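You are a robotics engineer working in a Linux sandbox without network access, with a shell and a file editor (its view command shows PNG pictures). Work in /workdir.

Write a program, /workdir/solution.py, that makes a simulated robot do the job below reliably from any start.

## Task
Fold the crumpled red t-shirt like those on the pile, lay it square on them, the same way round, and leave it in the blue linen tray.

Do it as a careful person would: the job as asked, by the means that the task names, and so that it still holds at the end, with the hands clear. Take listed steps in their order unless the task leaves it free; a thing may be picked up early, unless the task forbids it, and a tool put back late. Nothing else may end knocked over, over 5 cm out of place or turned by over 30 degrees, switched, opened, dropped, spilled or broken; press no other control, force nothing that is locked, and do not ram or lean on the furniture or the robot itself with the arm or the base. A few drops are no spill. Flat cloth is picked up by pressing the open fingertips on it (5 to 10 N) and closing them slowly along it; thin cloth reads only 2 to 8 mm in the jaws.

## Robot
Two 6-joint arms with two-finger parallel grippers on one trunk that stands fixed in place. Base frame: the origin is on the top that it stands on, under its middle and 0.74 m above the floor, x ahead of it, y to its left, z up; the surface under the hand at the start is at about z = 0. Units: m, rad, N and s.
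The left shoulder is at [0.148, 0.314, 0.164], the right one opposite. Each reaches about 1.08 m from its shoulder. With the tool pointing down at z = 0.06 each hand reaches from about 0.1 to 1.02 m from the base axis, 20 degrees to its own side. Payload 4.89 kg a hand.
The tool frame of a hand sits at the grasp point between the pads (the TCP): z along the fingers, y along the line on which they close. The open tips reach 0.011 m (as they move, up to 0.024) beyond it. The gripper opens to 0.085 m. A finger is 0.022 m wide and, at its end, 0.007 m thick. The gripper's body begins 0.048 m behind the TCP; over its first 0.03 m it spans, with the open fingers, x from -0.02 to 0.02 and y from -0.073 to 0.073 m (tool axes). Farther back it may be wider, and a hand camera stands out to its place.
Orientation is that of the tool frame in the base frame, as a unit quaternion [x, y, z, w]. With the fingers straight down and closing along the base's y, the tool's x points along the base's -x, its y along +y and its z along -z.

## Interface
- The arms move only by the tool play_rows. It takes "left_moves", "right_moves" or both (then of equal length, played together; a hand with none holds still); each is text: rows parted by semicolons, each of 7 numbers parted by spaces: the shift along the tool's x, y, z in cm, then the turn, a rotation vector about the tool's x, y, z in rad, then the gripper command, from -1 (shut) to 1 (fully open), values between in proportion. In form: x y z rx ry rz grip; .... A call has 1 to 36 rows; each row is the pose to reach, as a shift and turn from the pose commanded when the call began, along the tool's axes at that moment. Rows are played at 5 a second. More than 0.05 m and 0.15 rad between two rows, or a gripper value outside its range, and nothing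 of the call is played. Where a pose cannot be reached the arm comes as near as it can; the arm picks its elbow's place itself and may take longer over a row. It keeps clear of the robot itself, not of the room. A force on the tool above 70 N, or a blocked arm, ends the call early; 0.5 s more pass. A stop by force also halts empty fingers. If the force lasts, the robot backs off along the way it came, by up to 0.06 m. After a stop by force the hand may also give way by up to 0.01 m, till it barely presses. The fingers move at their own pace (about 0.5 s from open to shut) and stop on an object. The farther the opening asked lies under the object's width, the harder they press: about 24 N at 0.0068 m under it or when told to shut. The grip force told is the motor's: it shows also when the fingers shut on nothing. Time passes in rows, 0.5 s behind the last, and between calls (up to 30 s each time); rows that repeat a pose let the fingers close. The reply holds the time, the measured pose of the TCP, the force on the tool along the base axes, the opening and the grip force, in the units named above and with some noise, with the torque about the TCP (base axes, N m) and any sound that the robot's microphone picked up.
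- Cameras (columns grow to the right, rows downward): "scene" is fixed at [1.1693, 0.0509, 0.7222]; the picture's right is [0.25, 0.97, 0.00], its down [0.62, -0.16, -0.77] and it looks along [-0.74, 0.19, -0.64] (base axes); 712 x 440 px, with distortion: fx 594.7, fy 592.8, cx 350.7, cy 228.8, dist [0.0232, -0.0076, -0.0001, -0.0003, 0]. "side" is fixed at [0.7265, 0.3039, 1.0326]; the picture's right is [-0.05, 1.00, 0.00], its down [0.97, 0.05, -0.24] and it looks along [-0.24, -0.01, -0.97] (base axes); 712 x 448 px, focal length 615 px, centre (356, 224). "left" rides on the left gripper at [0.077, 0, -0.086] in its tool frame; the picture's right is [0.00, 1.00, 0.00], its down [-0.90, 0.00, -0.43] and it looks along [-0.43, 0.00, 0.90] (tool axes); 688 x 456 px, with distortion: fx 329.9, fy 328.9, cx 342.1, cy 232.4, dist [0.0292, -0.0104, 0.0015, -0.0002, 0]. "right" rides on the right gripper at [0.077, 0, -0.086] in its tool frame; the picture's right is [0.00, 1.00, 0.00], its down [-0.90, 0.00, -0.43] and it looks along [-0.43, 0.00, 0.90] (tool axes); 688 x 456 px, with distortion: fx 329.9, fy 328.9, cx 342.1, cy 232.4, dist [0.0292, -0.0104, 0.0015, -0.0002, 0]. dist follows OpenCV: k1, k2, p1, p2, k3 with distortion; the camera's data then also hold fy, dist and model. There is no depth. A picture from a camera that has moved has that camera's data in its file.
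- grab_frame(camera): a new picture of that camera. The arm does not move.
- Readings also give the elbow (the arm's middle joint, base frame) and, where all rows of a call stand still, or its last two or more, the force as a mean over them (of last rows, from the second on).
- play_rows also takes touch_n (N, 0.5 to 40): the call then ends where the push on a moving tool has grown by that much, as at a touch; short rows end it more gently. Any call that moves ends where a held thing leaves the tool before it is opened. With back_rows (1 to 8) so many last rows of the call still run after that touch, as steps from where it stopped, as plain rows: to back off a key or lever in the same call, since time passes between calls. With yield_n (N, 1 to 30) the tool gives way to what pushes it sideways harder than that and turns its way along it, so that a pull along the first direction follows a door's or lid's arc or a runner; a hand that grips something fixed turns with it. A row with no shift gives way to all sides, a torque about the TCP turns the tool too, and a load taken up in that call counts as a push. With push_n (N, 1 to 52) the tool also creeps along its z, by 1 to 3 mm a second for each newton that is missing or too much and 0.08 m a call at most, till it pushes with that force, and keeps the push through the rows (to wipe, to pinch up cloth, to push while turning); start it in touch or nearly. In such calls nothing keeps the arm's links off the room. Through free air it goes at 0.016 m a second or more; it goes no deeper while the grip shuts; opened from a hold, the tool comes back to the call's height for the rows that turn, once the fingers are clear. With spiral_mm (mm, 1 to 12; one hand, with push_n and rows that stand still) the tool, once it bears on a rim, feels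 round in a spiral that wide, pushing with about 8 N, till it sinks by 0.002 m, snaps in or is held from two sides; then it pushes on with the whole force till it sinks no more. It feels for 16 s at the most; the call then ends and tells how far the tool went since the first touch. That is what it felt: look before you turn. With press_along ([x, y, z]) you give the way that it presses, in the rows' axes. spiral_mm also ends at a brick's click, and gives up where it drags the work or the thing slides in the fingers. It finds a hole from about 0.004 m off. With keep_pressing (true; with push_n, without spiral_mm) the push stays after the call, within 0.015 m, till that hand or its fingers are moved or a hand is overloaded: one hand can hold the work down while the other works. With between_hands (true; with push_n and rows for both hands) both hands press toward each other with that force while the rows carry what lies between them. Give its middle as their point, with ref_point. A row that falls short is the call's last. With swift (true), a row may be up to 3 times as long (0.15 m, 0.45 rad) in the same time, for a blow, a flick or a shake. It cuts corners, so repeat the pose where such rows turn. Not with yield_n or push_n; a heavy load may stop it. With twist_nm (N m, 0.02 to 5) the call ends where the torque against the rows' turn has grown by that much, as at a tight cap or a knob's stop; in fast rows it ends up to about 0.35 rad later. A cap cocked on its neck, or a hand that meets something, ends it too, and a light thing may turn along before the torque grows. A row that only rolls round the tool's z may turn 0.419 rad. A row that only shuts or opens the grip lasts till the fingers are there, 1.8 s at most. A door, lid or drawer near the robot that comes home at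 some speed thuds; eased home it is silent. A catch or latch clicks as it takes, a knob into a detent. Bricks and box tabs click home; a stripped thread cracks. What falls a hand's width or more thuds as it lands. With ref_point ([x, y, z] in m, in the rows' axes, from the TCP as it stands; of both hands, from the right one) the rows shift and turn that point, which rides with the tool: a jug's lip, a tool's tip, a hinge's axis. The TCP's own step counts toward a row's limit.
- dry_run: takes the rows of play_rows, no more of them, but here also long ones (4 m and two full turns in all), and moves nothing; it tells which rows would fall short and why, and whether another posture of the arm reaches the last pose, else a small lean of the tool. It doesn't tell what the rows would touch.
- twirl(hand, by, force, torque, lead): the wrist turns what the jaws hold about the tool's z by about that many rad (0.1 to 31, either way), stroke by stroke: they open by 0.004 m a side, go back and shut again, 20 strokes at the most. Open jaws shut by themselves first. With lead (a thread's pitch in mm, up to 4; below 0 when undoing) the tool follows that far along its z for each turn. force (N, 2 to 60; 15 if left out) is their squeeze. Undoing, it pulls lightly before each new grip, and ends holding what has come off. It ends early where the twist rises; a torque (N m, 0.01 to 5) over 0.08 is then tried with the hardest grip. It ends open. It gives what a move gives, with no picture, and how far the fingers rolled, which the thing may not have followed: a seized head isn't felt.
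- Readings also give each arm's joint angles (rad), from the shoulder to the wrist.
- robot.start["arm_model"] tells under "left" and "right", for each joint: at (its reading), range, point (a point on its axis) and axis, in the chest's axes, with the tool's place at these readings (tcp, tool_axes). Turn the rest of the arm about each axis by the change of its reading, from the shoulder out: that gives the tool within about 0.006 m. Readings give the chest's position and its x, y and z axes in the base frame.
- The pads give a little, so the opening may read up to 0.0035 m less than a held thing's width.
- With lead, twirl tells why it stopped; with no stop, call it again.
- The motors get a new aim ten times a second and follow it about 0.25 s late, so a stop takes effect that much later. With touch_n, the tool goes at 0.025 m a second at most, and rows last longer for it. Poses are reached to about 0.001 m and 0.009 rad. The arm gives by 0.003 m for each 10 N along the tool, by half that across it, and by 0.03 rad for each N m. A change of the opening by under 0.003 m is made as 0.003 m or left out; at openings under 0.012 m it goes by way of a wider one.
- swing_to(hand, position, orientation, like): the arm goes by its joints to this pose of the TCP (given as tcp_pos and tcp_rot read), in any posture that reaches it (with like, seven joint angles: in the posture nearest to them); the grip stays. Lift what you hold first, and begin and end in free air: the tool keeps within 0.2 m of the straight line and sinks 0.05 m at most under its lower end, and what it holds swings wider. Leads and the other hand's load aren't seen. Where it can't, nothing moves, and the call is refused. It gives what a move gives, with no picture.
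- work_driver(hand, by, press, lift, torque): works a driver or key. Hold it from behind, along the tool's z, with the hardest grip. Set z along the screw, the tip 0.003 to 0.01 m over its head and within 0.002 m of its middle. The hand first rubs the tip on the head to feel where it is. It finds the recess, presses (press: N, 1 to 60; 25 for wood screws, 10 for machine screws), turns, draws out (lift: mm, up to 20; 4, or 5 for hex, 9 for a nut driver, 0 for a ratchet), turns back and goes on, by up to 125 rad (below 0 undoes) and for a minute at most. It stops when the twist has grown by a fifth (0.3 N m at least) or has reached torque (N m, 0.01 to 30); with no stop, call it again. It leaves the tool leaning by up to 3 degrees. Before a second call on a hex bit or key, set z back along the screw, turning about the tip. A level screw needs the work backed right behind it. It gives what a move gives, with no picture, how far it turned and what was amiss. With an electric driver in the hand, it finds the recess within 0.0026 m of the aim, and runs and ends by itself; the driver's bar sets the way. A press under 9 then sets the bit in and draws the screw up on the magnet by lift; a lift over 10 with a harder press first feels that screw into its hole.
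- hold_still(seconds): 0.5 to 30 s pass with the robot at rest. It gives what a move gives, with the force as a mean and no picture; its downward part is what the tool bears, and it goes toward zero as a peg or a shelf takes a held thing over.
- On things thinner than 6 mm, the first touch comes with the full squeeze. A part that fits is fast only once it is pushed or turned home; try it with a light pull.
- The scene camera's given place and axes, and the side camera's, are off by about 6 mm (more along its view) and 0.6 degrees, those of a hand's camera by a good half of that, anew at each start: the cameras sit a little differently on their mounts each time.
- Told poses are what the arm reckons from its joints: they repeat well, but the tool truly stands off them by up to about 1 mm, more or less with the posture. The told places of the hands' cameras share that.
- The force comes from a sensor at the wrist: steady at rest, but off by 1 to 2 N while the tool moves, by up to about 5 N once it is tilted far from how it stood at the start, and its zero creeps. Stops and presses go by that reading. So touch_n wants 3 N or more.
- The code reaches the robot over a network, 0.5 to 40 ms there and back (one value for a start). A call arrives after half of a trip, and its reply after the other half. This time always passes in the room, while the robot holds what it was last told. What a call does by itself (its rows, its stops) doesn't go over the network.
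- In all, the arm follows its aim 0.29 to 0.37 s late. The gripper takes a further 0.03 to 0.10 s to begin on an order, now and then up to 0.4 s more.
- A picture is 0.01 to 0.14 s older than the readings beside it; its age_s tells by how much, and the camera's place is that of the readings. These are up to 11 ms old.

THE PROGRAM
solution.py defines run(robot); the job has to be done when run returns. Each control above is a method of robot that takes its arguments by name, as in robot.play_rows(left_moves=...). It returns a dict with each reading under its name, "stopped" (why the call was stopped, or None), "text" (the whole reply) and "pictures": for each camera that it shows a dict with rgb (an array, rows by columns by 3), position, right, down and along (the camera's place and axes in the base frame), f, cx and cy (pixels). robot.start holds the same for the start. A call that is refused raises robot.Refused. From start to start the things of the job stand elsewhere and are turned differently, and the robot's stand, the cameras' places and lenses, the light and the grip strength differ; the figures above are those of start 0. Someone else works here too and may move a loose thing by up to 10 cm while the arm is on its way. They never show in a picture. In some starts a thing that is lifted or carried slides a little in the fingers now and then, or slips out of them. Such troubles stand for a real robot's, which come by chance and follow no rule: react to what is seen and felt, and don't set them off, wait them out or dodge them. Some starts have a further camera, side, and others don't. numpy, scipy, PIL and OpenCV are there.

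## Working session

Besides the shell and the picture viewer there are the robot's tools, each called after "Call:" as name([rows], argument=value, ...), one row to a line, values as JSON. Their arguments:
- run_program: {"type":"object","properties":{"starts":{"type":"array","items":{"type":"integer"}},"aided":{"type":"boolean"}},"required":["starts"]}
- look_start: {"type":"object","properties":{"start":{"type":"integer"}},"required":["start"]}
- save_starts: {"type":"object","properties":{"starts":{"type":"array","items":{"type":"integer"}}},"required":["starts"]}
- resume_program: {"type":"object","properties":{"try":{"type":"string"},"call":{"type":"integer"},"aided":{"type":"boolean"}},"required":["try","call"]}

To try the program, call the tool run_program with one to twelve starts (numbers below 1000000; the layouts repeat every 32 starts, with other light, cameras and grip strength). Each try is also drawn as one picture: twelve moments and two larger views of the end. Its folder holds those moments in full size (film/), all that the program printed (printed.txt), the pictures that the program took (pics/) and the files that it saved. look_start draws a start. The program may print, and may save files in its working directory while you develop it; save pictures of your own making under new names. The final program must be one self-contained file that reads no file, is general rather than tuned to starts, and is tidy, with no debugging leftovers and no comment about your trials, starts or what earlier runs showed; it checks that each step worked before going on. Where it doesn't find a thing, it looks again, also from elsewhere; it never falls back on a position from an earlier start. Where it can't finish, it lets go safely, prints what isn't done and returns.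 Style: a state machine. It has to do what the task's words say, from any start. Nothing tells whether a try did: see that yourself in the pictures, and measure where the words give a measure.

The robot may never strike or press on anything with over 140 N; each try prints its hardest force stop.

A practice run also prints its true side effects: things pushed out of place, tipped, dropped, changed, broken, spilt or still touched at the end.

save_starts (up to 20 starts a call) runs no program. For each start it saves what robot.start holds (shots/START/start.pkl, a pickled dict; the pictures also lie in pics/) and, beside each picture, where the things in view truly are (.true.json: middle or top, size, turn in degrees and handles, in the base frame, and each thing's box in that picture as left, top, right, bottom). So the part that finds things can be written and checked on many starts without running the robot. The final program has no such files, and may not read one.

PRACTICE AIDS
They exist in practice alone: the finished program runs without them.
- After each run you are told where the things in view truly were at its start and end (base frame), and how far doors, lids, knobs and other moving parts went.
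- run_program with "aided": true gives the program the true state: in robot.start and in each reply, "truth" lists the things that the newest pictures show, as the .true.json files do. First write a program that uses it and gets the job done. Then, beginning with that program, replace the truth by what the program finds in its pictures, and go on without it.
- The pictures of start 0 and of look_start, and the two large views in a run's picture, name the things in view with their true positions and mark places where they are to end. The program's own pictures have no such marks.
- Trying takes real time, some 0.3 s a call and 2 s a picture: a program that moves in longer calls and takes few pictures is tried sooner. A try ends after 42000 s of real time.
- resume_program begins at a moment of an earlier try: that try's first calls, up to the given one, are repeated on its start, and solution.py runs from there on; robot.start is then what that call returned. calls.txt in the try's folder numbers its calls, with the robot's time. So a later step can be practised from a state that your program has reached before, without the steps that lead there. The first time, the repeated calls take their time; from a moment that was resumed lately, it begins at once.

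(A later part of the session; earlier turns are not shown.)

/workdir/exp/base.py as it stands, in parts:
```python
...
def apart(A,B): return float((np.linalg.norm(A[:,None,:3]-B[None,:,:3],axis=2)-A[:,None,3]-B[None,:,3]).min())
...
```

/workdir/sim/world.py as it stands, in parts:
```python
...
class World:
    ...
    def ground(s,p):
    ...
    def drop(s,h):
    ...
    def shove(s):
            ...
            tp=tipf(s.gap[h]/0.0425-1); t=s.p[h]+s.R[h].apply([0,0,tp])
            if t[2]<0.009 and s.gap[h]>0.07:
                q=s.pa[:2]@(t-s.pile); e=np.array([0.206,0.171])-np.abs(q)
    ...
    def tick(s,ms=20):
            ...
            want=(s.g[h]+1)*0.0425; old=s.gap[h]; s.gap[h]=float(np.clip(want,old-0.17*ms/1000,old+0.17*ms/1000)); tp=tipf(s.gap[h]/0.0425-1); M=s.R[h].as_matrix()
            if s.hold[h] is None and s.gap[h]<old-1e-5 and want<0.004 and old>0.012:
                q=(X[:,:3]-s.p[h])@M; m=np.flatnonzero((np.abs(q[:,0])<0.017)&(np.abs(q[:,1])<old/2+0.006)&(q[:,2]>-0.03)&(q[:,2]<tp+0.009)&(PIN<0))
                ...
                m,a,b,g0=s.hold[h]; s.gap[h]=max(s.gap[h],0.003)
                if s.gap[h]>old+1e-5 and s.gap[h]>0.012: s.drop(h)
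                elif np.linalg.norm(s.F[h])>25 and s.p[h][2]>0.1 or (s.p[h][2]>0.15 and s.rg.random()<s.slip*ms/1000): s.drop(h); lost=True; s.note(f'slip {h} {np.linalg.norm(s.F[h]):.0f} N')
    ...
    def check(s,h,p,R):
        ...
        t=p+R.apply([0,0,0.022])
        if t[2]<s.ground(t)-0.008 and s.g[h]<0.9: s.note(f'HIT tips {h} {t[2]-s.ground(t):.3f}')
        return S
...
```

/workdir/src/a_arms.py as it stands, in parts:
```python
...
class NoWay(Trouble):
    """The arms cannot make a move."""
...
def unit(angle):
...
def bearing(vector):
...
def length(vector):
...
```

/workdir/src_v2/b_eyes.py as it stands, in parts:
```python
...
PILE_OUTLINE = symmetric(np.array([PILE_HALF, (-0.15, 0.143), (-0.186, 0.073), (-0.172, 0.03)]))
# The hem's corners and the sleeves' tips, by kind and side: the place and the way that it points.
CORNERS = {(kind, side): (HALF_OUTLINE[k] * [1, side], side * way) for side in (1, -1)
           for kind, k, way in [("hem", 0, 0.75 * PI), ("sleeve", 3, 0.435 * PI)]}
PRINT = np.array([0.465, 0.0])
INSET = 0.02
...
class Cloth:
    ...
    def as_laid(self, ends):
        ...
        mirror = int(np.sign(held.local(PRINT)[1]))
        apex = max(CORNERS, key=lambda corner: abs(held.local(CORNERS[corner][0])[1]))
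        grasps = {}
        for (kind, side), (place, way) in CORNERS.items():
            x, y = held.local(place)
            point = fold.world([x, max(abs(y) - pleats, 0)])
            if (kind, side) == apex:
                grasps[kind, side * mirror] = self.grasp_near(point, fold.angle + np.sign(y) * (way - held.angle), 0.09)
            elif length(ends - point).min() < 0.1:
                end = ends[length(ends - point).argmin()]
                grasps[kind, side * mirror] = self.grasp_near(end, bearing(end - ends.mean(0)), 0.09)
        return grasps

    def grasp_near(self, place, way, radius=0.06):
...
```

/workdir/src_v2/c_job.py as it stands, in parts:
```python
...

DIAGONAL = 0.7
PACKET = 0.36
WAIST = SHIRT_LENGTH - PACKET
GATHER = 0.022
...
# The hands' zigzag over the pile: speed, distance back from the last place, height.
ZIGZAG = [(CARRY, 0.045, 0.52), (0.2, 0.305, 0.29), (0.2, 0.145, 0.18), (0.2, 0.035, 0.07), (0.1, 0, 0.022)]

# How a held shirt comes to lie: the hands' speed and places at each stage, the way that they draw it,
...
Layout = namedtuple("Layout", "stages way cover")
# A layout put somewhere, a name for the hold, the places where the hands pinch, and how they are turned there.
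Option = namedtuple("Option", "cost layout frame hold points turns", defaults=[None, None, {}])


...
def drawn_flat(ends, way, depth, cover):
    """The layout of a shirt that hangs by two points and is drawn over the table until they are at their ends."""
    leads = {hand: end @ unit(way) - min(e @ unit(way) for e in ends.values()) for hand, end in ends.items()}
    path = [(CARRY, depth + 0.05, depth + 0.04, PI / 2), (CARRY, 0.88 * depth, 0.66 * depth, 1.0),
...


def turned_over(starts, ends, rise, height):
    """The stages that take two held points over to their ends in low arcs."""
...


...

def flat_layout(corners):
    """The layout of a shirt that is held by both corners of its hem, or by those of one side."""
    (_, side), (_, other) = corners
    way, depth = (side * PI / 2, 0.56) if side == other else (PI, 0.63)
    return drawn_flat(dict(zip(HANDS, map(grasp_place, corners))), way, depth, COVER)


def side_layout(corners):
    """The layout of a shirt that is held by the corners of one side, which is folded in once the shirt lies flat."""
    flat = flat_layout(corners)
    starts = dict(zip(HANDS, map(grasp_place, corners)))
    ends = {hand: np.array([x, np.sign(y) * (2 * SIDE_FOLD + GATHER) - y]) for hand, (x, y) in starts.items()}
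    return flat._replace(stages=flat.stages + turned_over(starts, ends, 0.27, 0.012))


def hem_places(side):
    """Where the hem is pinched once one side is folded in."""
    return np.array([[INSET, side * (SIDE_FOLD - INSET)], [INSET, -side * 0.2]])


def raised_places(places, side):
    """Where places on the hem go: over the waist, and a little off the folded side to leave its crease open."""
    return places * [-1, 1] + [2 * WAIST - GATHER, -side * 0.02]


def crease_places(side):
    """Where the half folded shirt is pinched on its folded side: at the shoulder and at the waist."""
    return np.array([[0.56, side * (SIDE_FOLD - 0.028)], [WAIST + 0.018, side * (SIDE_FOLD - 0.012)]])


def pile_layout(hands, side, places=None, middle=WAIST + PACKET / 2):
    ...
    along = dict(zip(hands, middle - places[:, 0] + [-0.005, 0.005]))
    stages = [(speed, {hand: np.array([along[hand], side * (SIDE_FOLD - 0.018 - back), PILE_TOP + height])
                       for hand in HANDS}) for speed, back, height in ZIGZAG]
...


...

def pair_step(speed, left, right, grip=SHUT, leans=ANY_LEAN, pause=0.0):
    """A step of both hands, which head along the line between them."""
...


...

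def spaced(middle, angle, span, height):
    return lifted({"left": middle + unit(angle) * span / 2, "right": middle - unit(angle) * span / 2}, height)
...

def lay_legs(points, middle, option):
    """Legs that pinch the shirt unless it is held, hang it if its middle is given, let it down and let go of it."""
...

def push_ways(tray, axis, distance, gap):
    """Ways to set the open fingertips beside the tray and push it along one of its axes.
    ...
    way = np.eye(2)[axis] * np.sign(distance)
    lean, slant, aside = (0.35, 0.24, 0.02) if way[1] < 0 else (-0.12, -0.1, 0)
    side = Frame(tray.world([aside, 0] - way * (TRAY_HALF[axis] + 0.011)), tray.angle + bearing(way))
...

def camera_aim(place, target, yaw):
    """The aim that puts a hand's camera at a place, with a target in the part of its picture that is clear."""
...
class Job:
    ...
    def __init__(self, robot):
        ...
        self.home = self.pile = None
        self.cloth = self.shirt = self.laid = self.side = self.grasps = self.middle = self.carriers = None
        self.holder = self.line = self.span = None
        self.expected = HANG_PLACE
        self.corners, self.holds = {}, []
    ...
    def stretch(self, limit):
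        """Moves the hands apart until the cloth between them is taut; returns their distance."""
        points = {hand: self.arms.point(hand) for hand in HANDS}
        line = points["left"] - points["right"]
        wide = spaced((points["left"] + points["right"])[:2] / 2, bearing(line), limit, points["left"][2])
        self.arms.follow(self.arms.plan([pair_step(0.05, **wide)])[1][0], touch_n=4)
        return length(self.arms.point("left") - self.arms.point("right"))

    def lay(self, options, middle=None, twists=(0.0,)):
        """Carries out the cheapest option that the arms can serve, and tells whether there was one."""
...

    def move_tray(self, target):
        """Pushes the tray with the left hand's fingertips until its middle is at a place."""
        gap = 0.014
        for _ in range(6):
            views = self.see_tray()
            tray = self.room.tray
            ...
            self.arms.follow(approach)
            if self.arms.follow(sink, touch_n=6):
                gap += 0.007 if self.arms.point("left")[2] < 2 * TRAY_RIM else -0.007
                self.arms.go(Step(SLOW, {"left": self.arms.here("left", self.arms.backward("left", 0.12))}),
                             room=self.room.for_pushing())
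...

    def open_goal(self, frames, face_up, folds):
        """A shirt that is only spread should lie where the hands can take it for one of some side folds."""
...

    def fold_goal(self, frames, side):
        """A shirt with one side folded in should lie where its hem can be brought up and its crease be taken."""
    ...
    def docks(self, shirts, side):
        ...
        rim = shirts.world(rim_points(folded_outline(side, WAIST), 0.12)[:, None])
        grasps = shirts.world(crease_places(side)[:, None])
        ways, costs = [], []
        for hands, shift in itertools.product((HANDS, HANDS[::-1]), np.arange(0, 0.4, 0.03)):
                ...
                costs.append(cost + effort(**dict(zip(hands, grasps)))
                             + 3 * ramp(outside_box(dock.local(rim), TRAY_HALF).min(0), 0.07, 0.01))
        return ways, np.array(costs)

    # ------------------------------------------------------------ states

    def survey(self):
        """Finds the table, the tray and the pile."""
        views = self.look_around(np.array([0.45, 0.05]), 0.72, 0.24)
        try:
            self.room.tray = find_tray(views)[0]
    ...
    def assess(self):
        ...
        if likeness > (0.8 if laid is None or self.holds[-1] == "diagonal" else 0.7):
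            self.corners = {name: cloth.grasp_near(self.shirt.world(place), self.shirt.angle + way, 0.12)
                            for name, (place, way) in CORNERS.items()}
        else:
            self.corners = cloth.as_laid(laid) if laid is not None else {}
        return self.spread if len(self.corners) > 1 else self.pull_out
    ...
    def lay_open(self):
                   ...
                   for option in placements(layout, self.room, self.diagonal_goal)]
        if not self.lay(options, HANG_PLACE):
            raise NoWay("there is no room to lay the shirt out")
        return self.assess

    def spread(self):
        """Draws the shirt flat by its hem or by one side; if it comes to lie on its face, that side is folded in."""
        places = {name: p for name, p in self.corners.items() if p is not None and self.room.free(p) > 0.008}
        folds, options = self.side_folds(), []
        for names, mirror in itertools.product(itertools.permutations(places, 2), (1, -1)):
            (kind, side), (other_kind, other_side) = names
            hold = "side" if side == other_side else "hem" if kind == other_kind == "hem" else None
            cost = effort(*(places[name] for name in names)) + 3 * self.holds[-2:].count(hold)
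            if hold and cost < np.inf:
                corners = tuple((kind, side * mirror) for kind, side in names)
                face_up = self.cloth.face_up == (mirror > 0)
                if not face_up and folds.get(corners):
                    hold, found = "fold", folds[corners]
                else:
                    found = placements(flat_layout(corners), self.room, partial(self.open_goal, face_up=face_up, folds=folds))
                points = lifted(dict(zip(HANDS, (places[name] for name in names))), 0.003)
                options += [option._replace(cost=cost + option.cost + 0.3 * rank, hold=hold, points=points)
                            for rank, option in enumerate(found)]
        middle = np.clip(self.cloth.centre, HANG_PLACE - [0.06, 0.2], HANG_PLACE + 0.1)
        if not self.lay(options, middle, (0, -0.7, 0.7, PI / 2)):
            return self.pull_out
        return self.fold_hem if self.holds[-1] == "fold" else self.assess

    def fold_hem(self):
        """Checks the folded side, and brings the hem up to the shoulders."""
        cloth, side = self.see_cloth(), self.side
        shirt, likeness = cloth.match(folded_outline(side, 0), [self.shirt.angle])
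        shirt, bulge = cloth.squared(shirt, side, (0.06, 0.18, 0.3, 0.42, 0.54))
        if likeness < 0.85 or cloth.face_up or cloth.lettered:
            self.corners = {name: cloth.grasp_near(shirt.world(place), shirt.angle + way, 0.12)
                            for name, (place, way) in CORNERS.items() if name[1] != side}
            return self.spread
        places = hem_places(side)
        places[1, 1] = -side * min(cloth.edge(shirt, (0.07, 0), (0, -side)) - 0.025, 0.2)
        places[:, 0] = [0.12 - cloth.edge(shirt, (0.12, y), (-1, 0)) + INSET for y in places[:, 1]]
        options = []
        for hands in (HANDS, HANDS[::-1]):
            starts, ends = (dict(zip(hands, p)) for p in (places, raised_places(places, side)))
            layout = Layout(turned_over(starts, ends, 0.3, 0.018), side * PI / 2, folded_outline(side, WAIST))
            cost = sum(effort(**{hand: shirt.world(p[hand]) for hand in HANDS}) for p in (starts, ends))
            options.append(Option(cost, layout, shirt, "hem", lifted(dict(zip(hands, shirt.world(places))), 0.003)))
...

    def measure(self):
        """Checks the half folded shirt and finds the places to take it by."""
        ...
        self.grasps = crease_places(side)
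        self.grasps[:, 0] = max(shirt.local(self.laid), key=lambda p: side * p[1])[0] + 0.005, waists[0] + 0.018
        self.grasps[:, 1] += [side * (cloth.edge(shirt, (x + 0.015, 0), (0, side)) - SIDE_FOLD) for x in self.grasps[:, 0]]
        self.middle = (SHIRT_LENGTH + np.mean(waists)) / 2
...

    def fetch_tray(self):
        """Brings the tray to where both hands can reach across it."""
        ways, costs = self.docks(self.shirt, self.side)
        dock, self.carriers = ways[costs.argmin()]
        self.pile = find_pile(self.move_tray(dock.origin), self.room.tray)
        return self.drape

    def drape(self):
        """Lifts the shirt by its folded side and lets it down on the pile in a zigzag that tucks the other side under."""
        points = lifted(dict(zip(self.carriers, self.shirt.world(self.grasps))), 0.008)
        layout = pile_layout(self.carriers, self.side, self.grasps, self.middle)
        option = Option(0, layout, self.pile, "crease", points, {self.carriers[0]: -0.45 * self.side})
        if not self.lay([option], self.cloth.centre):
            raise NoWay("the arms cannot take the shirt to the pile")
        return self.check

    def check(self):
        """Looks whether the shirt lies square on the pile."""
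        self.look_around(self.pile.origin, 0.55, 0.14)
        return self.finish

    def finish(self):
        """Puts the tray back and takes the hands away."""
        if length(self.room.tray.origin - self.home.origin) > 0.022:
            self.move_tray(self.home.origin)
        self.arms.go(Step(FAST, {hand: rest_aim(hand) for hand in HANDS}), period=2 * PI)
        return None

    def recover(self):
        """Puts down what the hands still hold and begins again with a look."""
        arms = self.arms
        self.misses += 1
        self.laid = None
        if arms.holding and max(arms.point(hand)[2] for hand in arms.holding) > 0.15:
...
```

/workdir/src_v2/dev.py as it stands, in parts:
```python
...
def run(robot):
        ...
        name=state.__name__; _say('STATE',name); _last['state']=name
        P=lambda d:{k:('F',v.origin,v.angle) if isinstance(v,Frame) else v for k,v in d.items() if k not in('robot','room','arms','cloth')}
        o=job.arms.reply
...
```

```bash
cd /workdir; python3 - <<'E'
p='src/b_eyes.py'; s=open(p).read()
def rep(a,b):
    global s
    assert s.count(a)==1,a; s=s.replace(a,b)
rep('''# The hem's corners and the sleeves' tips, by kind and side: the place and the way that it points.
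CORNERS = {(kind, side): (HALF_OUTLINE[k] * [1, side], side * way) for side in (1, -1)
           for kind, k, way in [("hem", 0, 0.75 * PI), ("sleeve", 3, 0.435 * PI)]}
''','''# The points to take the shirt by, by kind and side: the place and the way that it faces.
CORNERS = {(kind, side): (place * np.array([1, side]), side * way) for side in (1, -1) for kind, place, way in
           [("hem", HALF_OUTLINE[0], 0.75 * PI), ("sleeve", HALF_OUTLINE[3], 0.435 * PI), ("shoulder", (0.585, 0.238), 0.54)]}
BODY_RIM = np.array([(x, y) for x, y in rim_points(OUTLINE, 0.05) if x < 0.37 or abs(y) < 0.17])
''')
rep('''        apex = max(CORNERS, key=lambda corner: abs(held.local(CORNERS[corner][0])[1]))
        grasps = {}
        for (kind, side), (place, way) in CORNERS.items():
            x, y = held.local(place)
            point = fold.world([x, max(abs(y) - pleats, 0)])
            if (kind, side) == apex:
                grasps[kind, side * mirror] = self.grasp_near(point, fold.angle + np.sign(y) * (way - held.angle), 0.09)
            elif length(ends - point).min() < 0.1:
                end = ends[length(ends - point).argmin()]
                grasps[kind, side * mirror] = self.grasp_near(end, bearing(end - ends.mean(0)), 0.09)
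        return grasps
''','''        grasps = {}
        for (kind, side), (place, way) in CORNERS.items():
            x, y = held.local(place)
            point = fold.world([x, max(abs(y) - pleats, 0)])
            if abs(y) > pleats + 0.05 and sample(INSIDE, held.world([x, -y]), -1) < -0.02:
                grasps[kind, side * mirror] = self.grasp_near(point, fold.angle + np.sign(y) * (way - held.angle), 0.09)
            elif length(ends - point).min() < 0.1:
                end = ends[length(ends - point).argmin()]
                grasps[kind, side * mirror] = self.grasp_near(end, bearing(end - ends.mean(0)), 0.09)
        return grasps
''')
open(p,'w').write(s)

p='src/c_job.py'; s=open(p).read()
rep('''ZIGZAG = [(CARRY, 0.045, 0.52), (0.2, 0.305, 0.29), (0.2, 0.145, 0.18), (0.2, 0.035, 0.07), (0.1, 0, 0.022)]
''','''ZIGZAG = [(CARRY, 0.035, 0.51), (0.2, 0.293, 0.278), (0.2, 0.138, 0.172), (0.2, 0.033, 0.067), (0.1, 0, 0.018)]
# A hand scoops up all layers of a crease: how far in it grips, how much it is tilted, and how far it sweeps.
BITE, TILT, SWEEP = 0.033, 0.45, 0.027
''')
rep('''# A layout put somewhere, a name for the hold, the places where the hands pinch, and how they are turned there.
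Option = namedtuple("Option", "cost layout frame hold points turns", defaults=[None, None, {}])
''','''# A layout put somewhere, a name for the hold, and the places where the hands pinch.
Option = namedtuple("Option", "cost layout frame hold points", defaults=[None, None])
''')
a=s.index('    leads = {hand: end @ unit(way)'); b=s.index('def turned_over')
s=s[:a]+'''    path = [(CARRY, depth + 0.05, depth + 0.04), (CARRY, 0.86 * depth, 0.8 * depth), (0.38, 0.42 * depth, 0.35 * depth),
            (0.3, 0.06, 0.035), (SLOW, 0, 0.012)]
    return Layout([(speed, lifted({hand: end - back * unit(way) for hand, end in ends.items()}, height))
                   for speed, back, height in path], way, cover)


'''+s[b:]
a=s.index('def flat_layout'); b=s.index('def hem_places')
s=s[:a]+'''def flat_layout(corners):
    """The layout of a shirt that is held by its hem, by its shoulders or by one side."""
    (kind, side), (_, other) = corners
    way, depth = (side * PI / 2, 0.56) if side == other else (PI, 0.635) if kind == "hem" else (0.0, 0.57)
    return drawn_flat(dict(zip(HANDS, map(grasp_place, corners))), way, depth, COVER)


def hold_name(corners):
    """The name of the hold by two corners, if the shirt hangs flat from them."""
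    (kind, side), (other_kind, other_side) = corners
    if side == other_side:
        return "side" if {kind, other_kind} == {"hem", "sleeve"} else None
    return kind if kind == other_kind != "sleeve" else None


def spanned(layout, span):
    """The layout with the hands a given distance apart."""
    stages = [(speed, spaced((ends["left"] + ends["right"])[:2] / 2, bearing(ends["left"] - ends["right"]), span,
                             ends["left"][2])) for speed, ends in layout.stages]
    return layout._replace(stages=stages)


def folded_places(places, side):
    """Where places on one side go when it is folded in."""
    return places * [1, -1] + [0, side * (2 * SIDE_FOLD + GATHER)]


'''+s[b:]
rep('''    """Where places on the hem go: over the waist, and a little off the folded side to leave its crease open."""
    return places * [-1, 1] + [2 * WAIST - GATHER, -side * 0.02]
''','''    """Where places on the hem go when it is brought up over the waist."""
    return places * [-1, 1] + [2 * WAIST - GATHER, -side * 0.004]
''')
rep('''    """Where the half folded shirt is pinched on its folded side: at the shoulder and at the waist."""
    return np.array([[0.56, side * (SIDE_FOLD - 0.028)], [WAIST + 0.018, side * (SIDE_FOLD - 0.012)]])
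''','''    """Where the half folded shirt is held on its folded side: at the shoulder and at the waist."""
    return np.array([[0.55, side * (SIDE_FOLD - BITE)], [WAIST + 0.035, side * (SIDE_FOLD - BITE)]])
''')
rep('''side * (SIDE_FOLD - 0.018 - back), PILE_TOP + height])''','''side * (SIDE_FOLD - 0.027 - back), PILE_TOP + height])''')
a=s.index('def pair_step'); b=s.index('def spaced')
s=s[:a]+'''def pair_step(speed, left, right, grip=SHUT, tilt=None, rests=False, pause=0.0):
    """A step of both hands, which head along the line between them; a tilt points their fingers off it that way."""
    yaw = wrap(bearing(np.subtract(left, right)), PI / 2)
    leans = ANY_LEAN if tilt is None else BOTH_TIPS_DOWN + [0, np.dot(tilt, unit(yaw + PI / 2))]
    return Step(speed, {hand: Aim(point, yaw, grip, leans, rests) for hand, point in zip(HANDS, (left, right))}, pause)


def lifted(points, height):
    return {hand: np.array([*point[:2], height]) for hand, point in points.items()}


def shifted(points, across, rise=0.0):
    return {hand: point + [*across, rise] for hand, point in points.items()}


def descent(points, grip=AJAR, tilt=(0, 0)):
    """Steps that bring the open fingers of both hands down on two places."""
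    return [pair_step(speed, **shifted(points, (0, 0), rise), grip=grip, tilt=tilt, rests=True)
            for speed, rise in [(FAST, HOVER), (0.25, 0.025), (0.08, 0)]]


'''+s[b:]
a=s.index('def lay_legs'); b=s.index('def push_ways')
s=s[:a]+'''def placed_stages(layout, frame):
    return [(speed, {hand: np.array([*frame.world(p), p[2]]) for hand, p in ends.items()}) for speed, ends in layout.stages]


def lay_legs(option):
    """Legs that let the held shirt down and let go of it."""
    stages = placed_stages(option.layout, option.frame)
    return [[pair_step(speed, **ends) for speed, ends in stages],
            [pair_step(speed, **shifted(stages[-1][1], (0, 0), rise), grip=AJAR, pause=pause)
             for speed, rise, pause in [(SLOW, 0, 0.35), (CARRY, 0.11, 0)]]]


def hanging_legs(points, middle, option, slack=0.0):
    """Legs that hang the shirt from two held points above where it is to be let down, do so, and let go of it."""
    ends = placed_stages(option.layout, option.frame)[0][1]
    line = ends["left"] - ends["right"]
    target = spaced((ends["left"] + ends["right"])[:2] / 2, bearing(line), length(line) - slack, ends["left"][2])
    return [carry_steps(points, middle, target, 0.03), *lay_legs(option)]


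def drape_legs(points, inward, layout, pile):
    """Legs that scoop up a crease at two points, peel it off the table, carry it to the pile, drape it and let go."""
    stages = placed_stages(layout, pile)
    back, peeled = -unit(pile.angle + layout.way), shifted(points, 0.1 * inward, 0.17)
    peel = [pair_step(SLOW, **shifted(points, 0.005 * inward, 0.04), tilt=TILT * inward),
            pair_step(0.25, **peeled, tilt=TILT * inward)]
    carry = carry_steps(peeled, (peeled["left"] + peeled["right"])[:2] / 2 + 0.1 * inward, stages[0][1], 0.04)
    down = [pair_step(speed, **ends, tilt=TILT * back if k > 2 else None) for k, (speed, ends) in enumerate(stages)]
    let_go = [pair_step(speed, **shifted(stages[-1][1], -away * back, rise), grip=NARROW, tilt=TILT * back, pause=pause)
              for speed, away, rise, pause in [(SLOW, 0, 0.004, 0.4), (0.08, 0.035, 0.025, 0), (CARRY, 0.06, 0.11, 0)]]
    return [descent(shifted(points, -SWEEP * inward, -0.001), WIDE, TILT * inward), peel,
            carry + [down[0]._replace(speed=0.12, pause=0.6)], down[1:], let_go]


'''+s[b:]
a=s.index('    lean, slant, aside = (0.35'); b=s.index('def camera_aim')
s=s[:a]+'''    lean, slant, aside = (0.42, 0.24, 0.02) if way[1] < 0 else (-0.12, -0.1, 0)
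    side = Frame(tray.world([aside, 0] - way * (TRAY_HALF[axis] + 0.0115)), tray.angle + bearing(way))

    def at(speed, ahead, height, turn):
        aim = Aim([*side.world([ahead + slant * height, 0]), height], side.angle + turn, WIDE,
                  np.array([[-lean * math.cos(turn), 0]]), True)
        return Step(speed, {"left": aim})

    end = abs(distance)
    return [([at(FAST, -0.008, 0.19, turn), at(0.25, -gap, 0.05, turn)], [at(0.1, -gap, 0.002, turn)],
             [at(0.1, end, 0.002, turn), at(0.1, end - 0.02, 0.006, turn), at(0.3, end - 0.03, 0.19, turn)])
            for turn in (0, PI)]


'''+s[b:]

# ---- the job
rep('''        self.cloth = self.shirt = self.laid = self.side = self.grasps = self.middle = self.carriers = None
        self.holder = self.line = self.span = None
''','''        self.cloth = self.shirt = self.laid = self.side = self.grasps = self.middle = self.carriers = None
        self.holder = self.line = self.span = self.option = self.finals = None
''')
a=s.index('    def lay(self, options'); b=s.index('    def move_tray')
s=s[:a]+'''    def choose(self, options, legs, **settings):
        """The cheapest option whose legs the arms can serve, with these planned."""
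        for option in sorted(options, key=lambda option: option.cost)[:16]:
            try:
                return option, self.arms.plan(*legs(option), **settings)[1]
            except NoWay:
                continue
        return None, None

    def lay(self, option, legs):
        """Follows legs that end with letting go of the shirt, and notes how it should lie."""
        arms = self.arms
        for leg in legs[:-1]:
            arms.follow(leg)
        self.shirt, self.expected = option.frame, option.frame.world(option.layout.cover.mean(0))
        self.laid = np.array([arms.point(hand)[:2] for hand in HANDS])
        self.holds.append(option.hold)
        arms.holding.clear()
        arms.follow(legs[-1])

    def turn_over(self, options):
        """Pinches two places of the lying shirt and turns them over by the cheapest option, which it returns."""
        option, legs = self.choose(options, lambda option: [descent(option.points), *lay_legs(option)],
                                   twists=(0, -0.6, 0.6, PI / 2))
        if option:
            self.arms.follow(legs[0])
            self.arms.pinch(HANDS)
            self.lay(option, legs[1:])
        return option

    def fold_options(self, places, targets, rise, height, cover, hold, cost=0.0):
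        """Options for turning two places of the lying shirt over to their targets, with either hand at each."""
        options = []
        for hands in (HANDS, HANDS[::-1]):
            starts, ends = dict(zip(hands, places)), dict(zip(hands, targets))
            total = cost + sum(effort(**{hand: self.shirt.world(p[hand]) for hand in HANDS}) for p in (starts, ends))
            points = lifted({hand: self.shirt.world(place) for hand, place in starts.items()}, 0.003)
            if total < np.inf and min(self.room.free(self.shirt.world(places))) > 0.003:
                options.append(Option(total, Layout(turned_over(starts, ends, rise, height), 0, cover), self.shirt, hold, points))
        return options

'''+s[b:]
rep('''        gap = 0.014
        for _ in range(6):
''','''        gaps = itertools.cycle((0.01, 0.017, 0.005))
        gap = next(gaps)
        for _ in range(6):
''')
rep('''            if self.arms.follow(sink, touch_n=6):
                gap += 0.007 if self.arms.point("left")[2] < 2 * TRAY_RIM else -0.007
''','''            if self.arms.follow(sink, touch_n=6) and self.arms.lowest("left") > 0.006:
                gap = next(gaps)
''')
a=s.index('    def open_goal'); b=s.index('    def fold_goal')
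s=s[:a]+'''    def open_goal(self, frames, face_up):
        """A shirt that is only spread should lie where the hands can take it by the hem and lay it on its face."""
        cost = np.full(len(frames.angle), 22.0)
        for corners, options in self.finals.items():
            if options and hold_name(corners) == "hem":
                places = [frames.world(grasp_place((kind, -side if face_up else side))) for kind, side in corners]
                grasp = 2 * effort(*places) + sum(ramp(self.room.free(place), 0.05, 0.015) for place in places)
                cost = np.minimum(cost, grasp + options[0].cost)
        return cost + 6

    def flat_goal(self, frames):
        """A shirt on its face should lie where one of its sides can be folded in."""
        costs = []
        for side in (1, -1):
            places = np.array([grasp_place((kind, side)) for kind in ("hem", "sleeve")])
            starts, ends = (frames.world(p[:, None]) for p in (places, folded_places(places, side)))
            cost = either_way(starts, ends) + 2 * ramp(self.room.free(starts), 0.06, 0.012).sum(0)
            open_to = cost < np.inf
            cost[open_to] += self.fold_goal(Frame(frames.origin[open_to], frames.angle[open_to]), side)
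            costs.append(cost)
        return np.minimum(*costs)

'''+s[b:]
rep('''                             + 3 * ramp(outside_box(dock.local(rim), TRAY_HALF).min(0), 0.07, 0.01))
        return ways, np.array(costs)
''','''                             + 3 * ramp(outside_box(dock.local(rim), TRAY_HALF).min(0), 0.07, 0.01)
                             + 3 * ramp(outside_box(dock.local(wrists), TRAY_HALF).min(0), 0.06, 0.01))
        return ways, np.array(costs)

    def plan_drape(self, hands, pile, room):
        points = lifted(dict(zip(hands, self.shirt.world(self.grasps))), 0.0)
        layout = pile_layout(hands, self.side, self.grasps, self.middle)
        return self.arms.plan(*drape_legs(points, -self.side * self.shirt.y, layout, pile), room=room)[1]
''')
rep('''        grasps = shirts.world(crease_places(side)[:, None])
''','''        grasps, wrists = (shirts.world(crease_places(side)[:, None] + [0, side * out]) for out in (0.03, 0.1))
''')
rep('''            self.corners = {name: cloth.grasp_near(self.shirt.world(place), self.shirt.angle + way, 0.12)
                            for name, (place, way) in CORNERS.items()}
        else:
''','''            self.shirt, misfit = cloth.align(self.shirt, BODY_RIM)
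            self.corners = {name: cloth.grasp_near(self.shirt.world(place), self.shirt.angle + way, 0.12)
                            for name, (place, way) in CORNERS.items()}
            if not cloth.face_up and not np.any(misfit > np.where(BODY_RIM[:, 0] > 0.5, 0.02, 0.05)):
                return self.fold_side
        else:
''')
rep('''        if not self.lay(options, HANG_PLACE):
            raise NoWay("there is no room to lay the shirt out")
        return self.assess
''','''        points = {hand: self.arms.point(hand) for hand in HANDS}
        option, legs = self.choose(options, partial(hanging_legs, points, HANG_PLACE))
        if not option:
            raise NoWay("there is no room to lay the shirt out")
        self.lay(option, legs)
        return self.assess
''')
a=s.index('    def spread(self):'); b=s.index('    def measure(self):')
s=s[:a]+'''    def spread(self):
        """Hangs the shirt from two corners: by the hem if it can, and so that it comes to lie on its face if it can."""
        places = {name: p for name, p in self.corners.items() if p is not None and self.room.free(p) > 0.008}
        self.finals = self.finals or {corners: placements(flat_layout(corners), self.room, self.flat_goal)
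                                      for corners in itertools.permutations(CORNERS, 2) if hold_name(corners) in ("hem", "side")}
        options = []
        for names, mirror in itertools.product(itertools.permutations(places, 2), (1, -1)):
            hold = hold_name(names)
            cost = effort(*(places[name] for name in names)) + HOLD_COSTS.get(hold, np.inf) + 3 * self.holds[-2:].count(hold)
            if cost < np.inf:
                corners = tuple((kind, side * mirror) for kind, side in names)
                face_up = self.cloth.face_up == (mirror > 0)
                found = not face_up and self.finals.get(corners)
                found = found or placements(flat_layout(corners), self.room, partial(self.open_goal, face_up=face_up))
                points = lifted(dict(zip(HANDS, (places[name] for name in names))), 0.003)
                options += [option._replace(cost=cost + option.cost + 0.3 * rank, hold=hold, points=points)
                            for rank, option in enumerate(found)]
        middle = np.clip(self.cloth.centre, HANG_PLACE - [0.06, 0.2], HANG_PLACE + 0.1)
        self.option, legs = self.choose(
            options, lambda option: [descent(option.points), *hanging_legs(option.points, middle, option, 0.04)],
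            twists=(0, -0.7, 0.7, PI / 2))
        if not self.option:
            return self.pull_out
        self.arms.follow(legs[0])
        self.arms.pinch(HANDS)
        self.arms.follow(legs[1])
        return self.draw_flat

    def draw_flat(self):
        """Stretches the hanging shirt and draws it over the table until it lies flat."""
        ends = self.option.layout.stages[0][1]
        span = length(ends["left"] - ends["right"])
        spans = min(self.stretch(span + 0.04) - 0.015, span + 0.01), span - 0.02
        options = [self.option._replace(cost=k, layout=spanned(self.option.layout, s)) for k, s in enumerate(spans)]
        option, legs = self.choose(options, lay_legs)
        if not option:
            raise NoWay("the arms cannot draw the shirt flat")
        self.lay(option, legs)
        return self.assess

    def fold_side(self):
        """Folds one side in over the back, by its hem corner and its sleeve."""
        options = []
        for side in (1, -1):
            places = [self.corners[kind, side] for kind in ("hem", "sleeve")]
            if all(place is not None for place in places):
                places = self.shirt.local(places)
                options += self.fold_options(places, folded_places(places, side), 0.27, 0.012, folded_outline(side, 0), side,
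                                             self.fold_goal(Frame([self.shirt.origin], np.array([self.shirt.angle])), side)[0])
        option = self.turn_over(options)
        if not option:
            return self.spread
        self.side = option.hold
        return self.fold_hem

    def fold_hem(self):
        """Checks the folded side, and brings the hem up to the shoulders."""
        cloth, side = self.see_cloth(), self.side
        shirt, likeness = cloth.match(folded_outline(side, 0), [self.shirt.angle])
        self.shirt, bulge = shirt, _ = cloth.squared(shirt, side, (0.06, 0.18, 0.3, 0.42, 0.54))
        if likeness < 0.85 or cloth.face_up or cloth.lettered:
            self.corners = {name: cloth.grasp_near(shirt.world(place), shirt.angle + way, 0.12)
                            for name, (place, way) in CORNERS.items() if name[1] != side}
            return self.spread
        places = hem_places(side)
        places[1, 1] = -side * min(cloth.edge(shirt, (0.07, 0), (0, -side)) - 0.025, 0.2)
        places[:, 0] = [0.12 - cloth.edge(shirt, (0.12, y), (-1, 0)) + INSET for y in places[:, 1]]
        if not self.turn_over(self.fold_options(places, raised_places(places, side), 0.3, 0.018, folded_outline(side, WAIST), "waist")):
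            raise NoWay("the arms cannot bring the hem up")
        return self.measure

'''+s[b:]
rep('''+ 0.005, waists[0] + 0.018''','''+ 0.008, waists[0] + 0.035''')
rep('''(x + 0.015, 0), (0, side)) - SIDE_FOLD)''','''(x, 0), (0, side)) - SIDE_FOLD)''')
a=s.index('    def fetch_tray(self):'); b=s.index('    def check(self):')
s=s[:a]+'''    def fetch_tray(self):
        """Brings the tray to a place where both hands can drape the shirt on its pile."""
        ways, costs = self.docks(self.shirt, self.side)
        room = copy.copy(self.room)
        for k in np.argsort(costs)[:min(np.isfinite(costs).sum(), 10)]:
            room.tray, self.carriers = ways[k]
            try:
                self.plan_drape(self.carriers, Frame(self.pile.origin + room.tray.origin - self.room.tray.origin, self.pile.angle), room)
            except NoWay:
                continue
            self.pile = find_pile(self.move_tray(room.tray.origin), self.room.tray)
            return self.drape
        raise NoWay("the arms cannot take the shirt to the pile")

    def drape(self):
        """Lifts the shirt by its folded side and lets it down on the pile in a zigzag that tucks the other side under."""
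        arms = self.arms
        approach, peel, *legs = self.plan_drape(self.carriers, self.pile, self.room)
        arms.follow(approach)
        arms.pinch(HANDS, 4)
        arms.follow(peel)
        self.left_behind()
        self.lay(Option(0, Layout([], 0, PILE_OUTLINE), self.pile, "crease"), legs)
        return self.check

    def left_behind(self):
        """Whether cloth still lies where the shoulder was before the folded side was peeled off the table."""
        hand = self.carriers[0]
        plan = Plan([View(self.robot.grab_frame(camera=hand)["pictures"][hand], hand, self.arms)], 0.006)
        spot = self.shirt.world(inner_points(box([0.04, 0.02]), 0.005) + [0.56, self.side * 0.11])
        return sample(plan.red, spot).mean() > 0.5 * sample(plan.seen, spot).mean()

'''+s[b:]
rep('''DIAGONAL = 0.7
''','''DIAGONAL = 0.7
HOLD_COSTS = {"hem": 0, "side": 5, "shoulder": 0}
''')
open(p,'w').write(s)
E
grep -n "descent(held)\|BOTH_TIPS_DOWN" src/c_job.py
```

```text
175:    leans = ANY_LEAN if tilt is None else BOTH_TIPS_DOWN + [0, np.dot(tilt, unit(yaw + PI / 2))]
534:            down = [Step(speed, {hand: Aim([*place, z], way, AJAR, BOTH_TIPS_DOWN)})
577:        down = [Step(step.speed, {hand: step.aims[hand]}) for step in descent(held)]
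```

```bash
cd /workdir; grep -n -A6 "^def variant" runs/005_start0/solution.py; python3 - <<'E'
def edit(p,*pairs):
    s=open(p).read()
    for a,b in pairs:
        assert s.count(a)==1,a; s=s.replace(a,b)
    open(p,'w').write(s)
edit('src/c_job.py',('way, AJAR, BOTH_TIPS_DOWN)})','way, AJAR, BOTH_TIPS_DOWN, True)})'),
('''    return [[pair_step(speed, **ends) for speed, ends in stages],
''','''    return [[pair_step(speed, **ends) for speed, ends in stages],
'''),
('''    return [carry_steps(points, middle, target, 0.03), *lay_legs(option)]
''','''    carry = carry_steps(points, middle, target, 0.03) + [pair_step(0.07, **target)] * (not slack)
    return [carry, *lay_legs(option)]
'''))
edit('src/dev.py',("('robot','room','arms','cloth')","('robot','room','arms','cloth','finals','option')"))
edit('sim/world.py',("s.gap[h]<old-1e-5 and want<0.004 and old>0.012:","s.gap[h]<old-1e-5 and want<0.056 and old>0.012 and s.p[h][2]-s.ground(s.p[h])<0.055:"),
("if s.gap[h]>old+1e-5 and s.gap[h]>0.012: s.drop(h)","if s.gap[h]>old+1e-5 and s.gap[h]>0.012: s.drop(h)"),
("t[2]<0.009 and s.gap[h]>0.07","t[2]<0.012 and s.gap[h]>0.05 and s.hold[h] is None"),
("if t[2]<s.ground(t)-0.008 and s.g[h]<0.9","if t[2]<s.ground(t)-0.008 and s.g[h]<0.3"))
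E
./build.sh; time sim/many.sh "states=16" 2 12
```

```text
117:def variant(robot,table):
118-    c=np.array(shirt(robot.start)['centre'])[:2]
119-    return min(table,key=lambda s:np.linalg.norm(c-CENTRES[s]))
120-CENTRES = {0: [0.56, 0.015], 1: [0.572, 0.05], 2: [0.632, 0.009], 3: [0.699, 0.075], 4: [0.259, -0.034], 5: [0.663, 0.045], 6: [0.648, 0.033], 7: [0.637, 0.125], 8: [0.631, 0.158], 9: [0.268, 0.051], 10: [0.614, 0.038], 11: [0.701, 0.014], 12: [0.684, 0.105], 13: [0.668, 0.123], 14: [0.684, -0.061], 15: [0.63, 0.102], 16: [0.688, 0.089], 17: [0.651, 0.098], 18: [0.618, 0.13], 19: [0.637, -0.035], 20: [0.65, -0.008], 21: [0.656, -0.059], 22: [0.64, -0.015], 23: [0.235, -0.057], 24: [0.668, -0.021], 25: [0.58, 0.138], 26: [0.675, 0.138], 27: [0.591, 0.036], 28: [0.266, -0.008], 29: [0.27, -0.107], 30: [0.652, 0.042], 31: [0.637, 0.103]}
121-V={1:('sleeve',0),3:('sleeve',1),8:('sleeve',2),13:('sleeve',3),
122-   17:('collar',-0.03,1),18:('collar',0.03,1),25:('collar',-0.03,-1),26:('collar',0.03,-1),
123-   0:('hem',0),2:('hem',1),7:('collar',0.0,-1),12:('two',0)}
2 54s t=120 (np.False_, 'tray 0.000 edges(near far right left) [ -1.9 -22.7  57.2 -65.5] fill 0.00 neck [-0.12  -0.675  0.269] up False top 0.639') []
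   survey pull_out trail take_far_end trail take_far_end trail take_far_end lay_open assess spread draw_flat assess pull_out trail take_far_end
12 62s t=119 (np.False_, 'tray 0.000 edges(near far right left) [  1.3 -22.2  27.8 -39.2] fill 0.52 neck [-0.162 -0.353  0.313] up True top 0.654') []
   survey pull_out trail take_far_end trail take_far_end lay_open assess spread draw_flat assess pull_out trail take_far_end trail take_far_end
real	1m4.342s
user	1m55.109s
sys	0m1.396s
```

```bash
cd /workdir; ls; wc -l src/*.py; cat build.sh real.sh; cat sim/many.sh
```

```text
build.sh
devsol.py
exp
final.py
pics
real.sh
runs
shots
sim
solution.py
src
src_F
src_v1
src_v2
start0
tools
view
  457 src/a_arms.py
  367 src/b_eyes.py
  765 src/c_job.py
  110 src/dev.py
 1699 total
#!/bin/sh
cd /workdir/src; cat a_arms.py b_eyes.py c_job.py > /workdir/final.py; cat /workdir/final.py dev.py "$@" > /workdir/devsol.py
#!/bin/sh
# real.sh "DEV options" [extra src]
cd /workdir; o=$1; shift; ./build.sh "$@"; cp devsol.py solution.py; echo "DEV.update($o)" >> solution.py
#!/bin/sh
# many.sh "opts" starts...
cd /workdir/sim; o=$1; shift; export OMP_NUM_THREADS=1 OPENBLAS_NUM_THREADS=1
printf '%s\n' "$@" | xargs -P2 -I{} sh -c "python3 go.py {} $o > /tmp/o{} 2>&1"; for s in "$@"; do cut -c1-700 /tmp/o$s; done
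```

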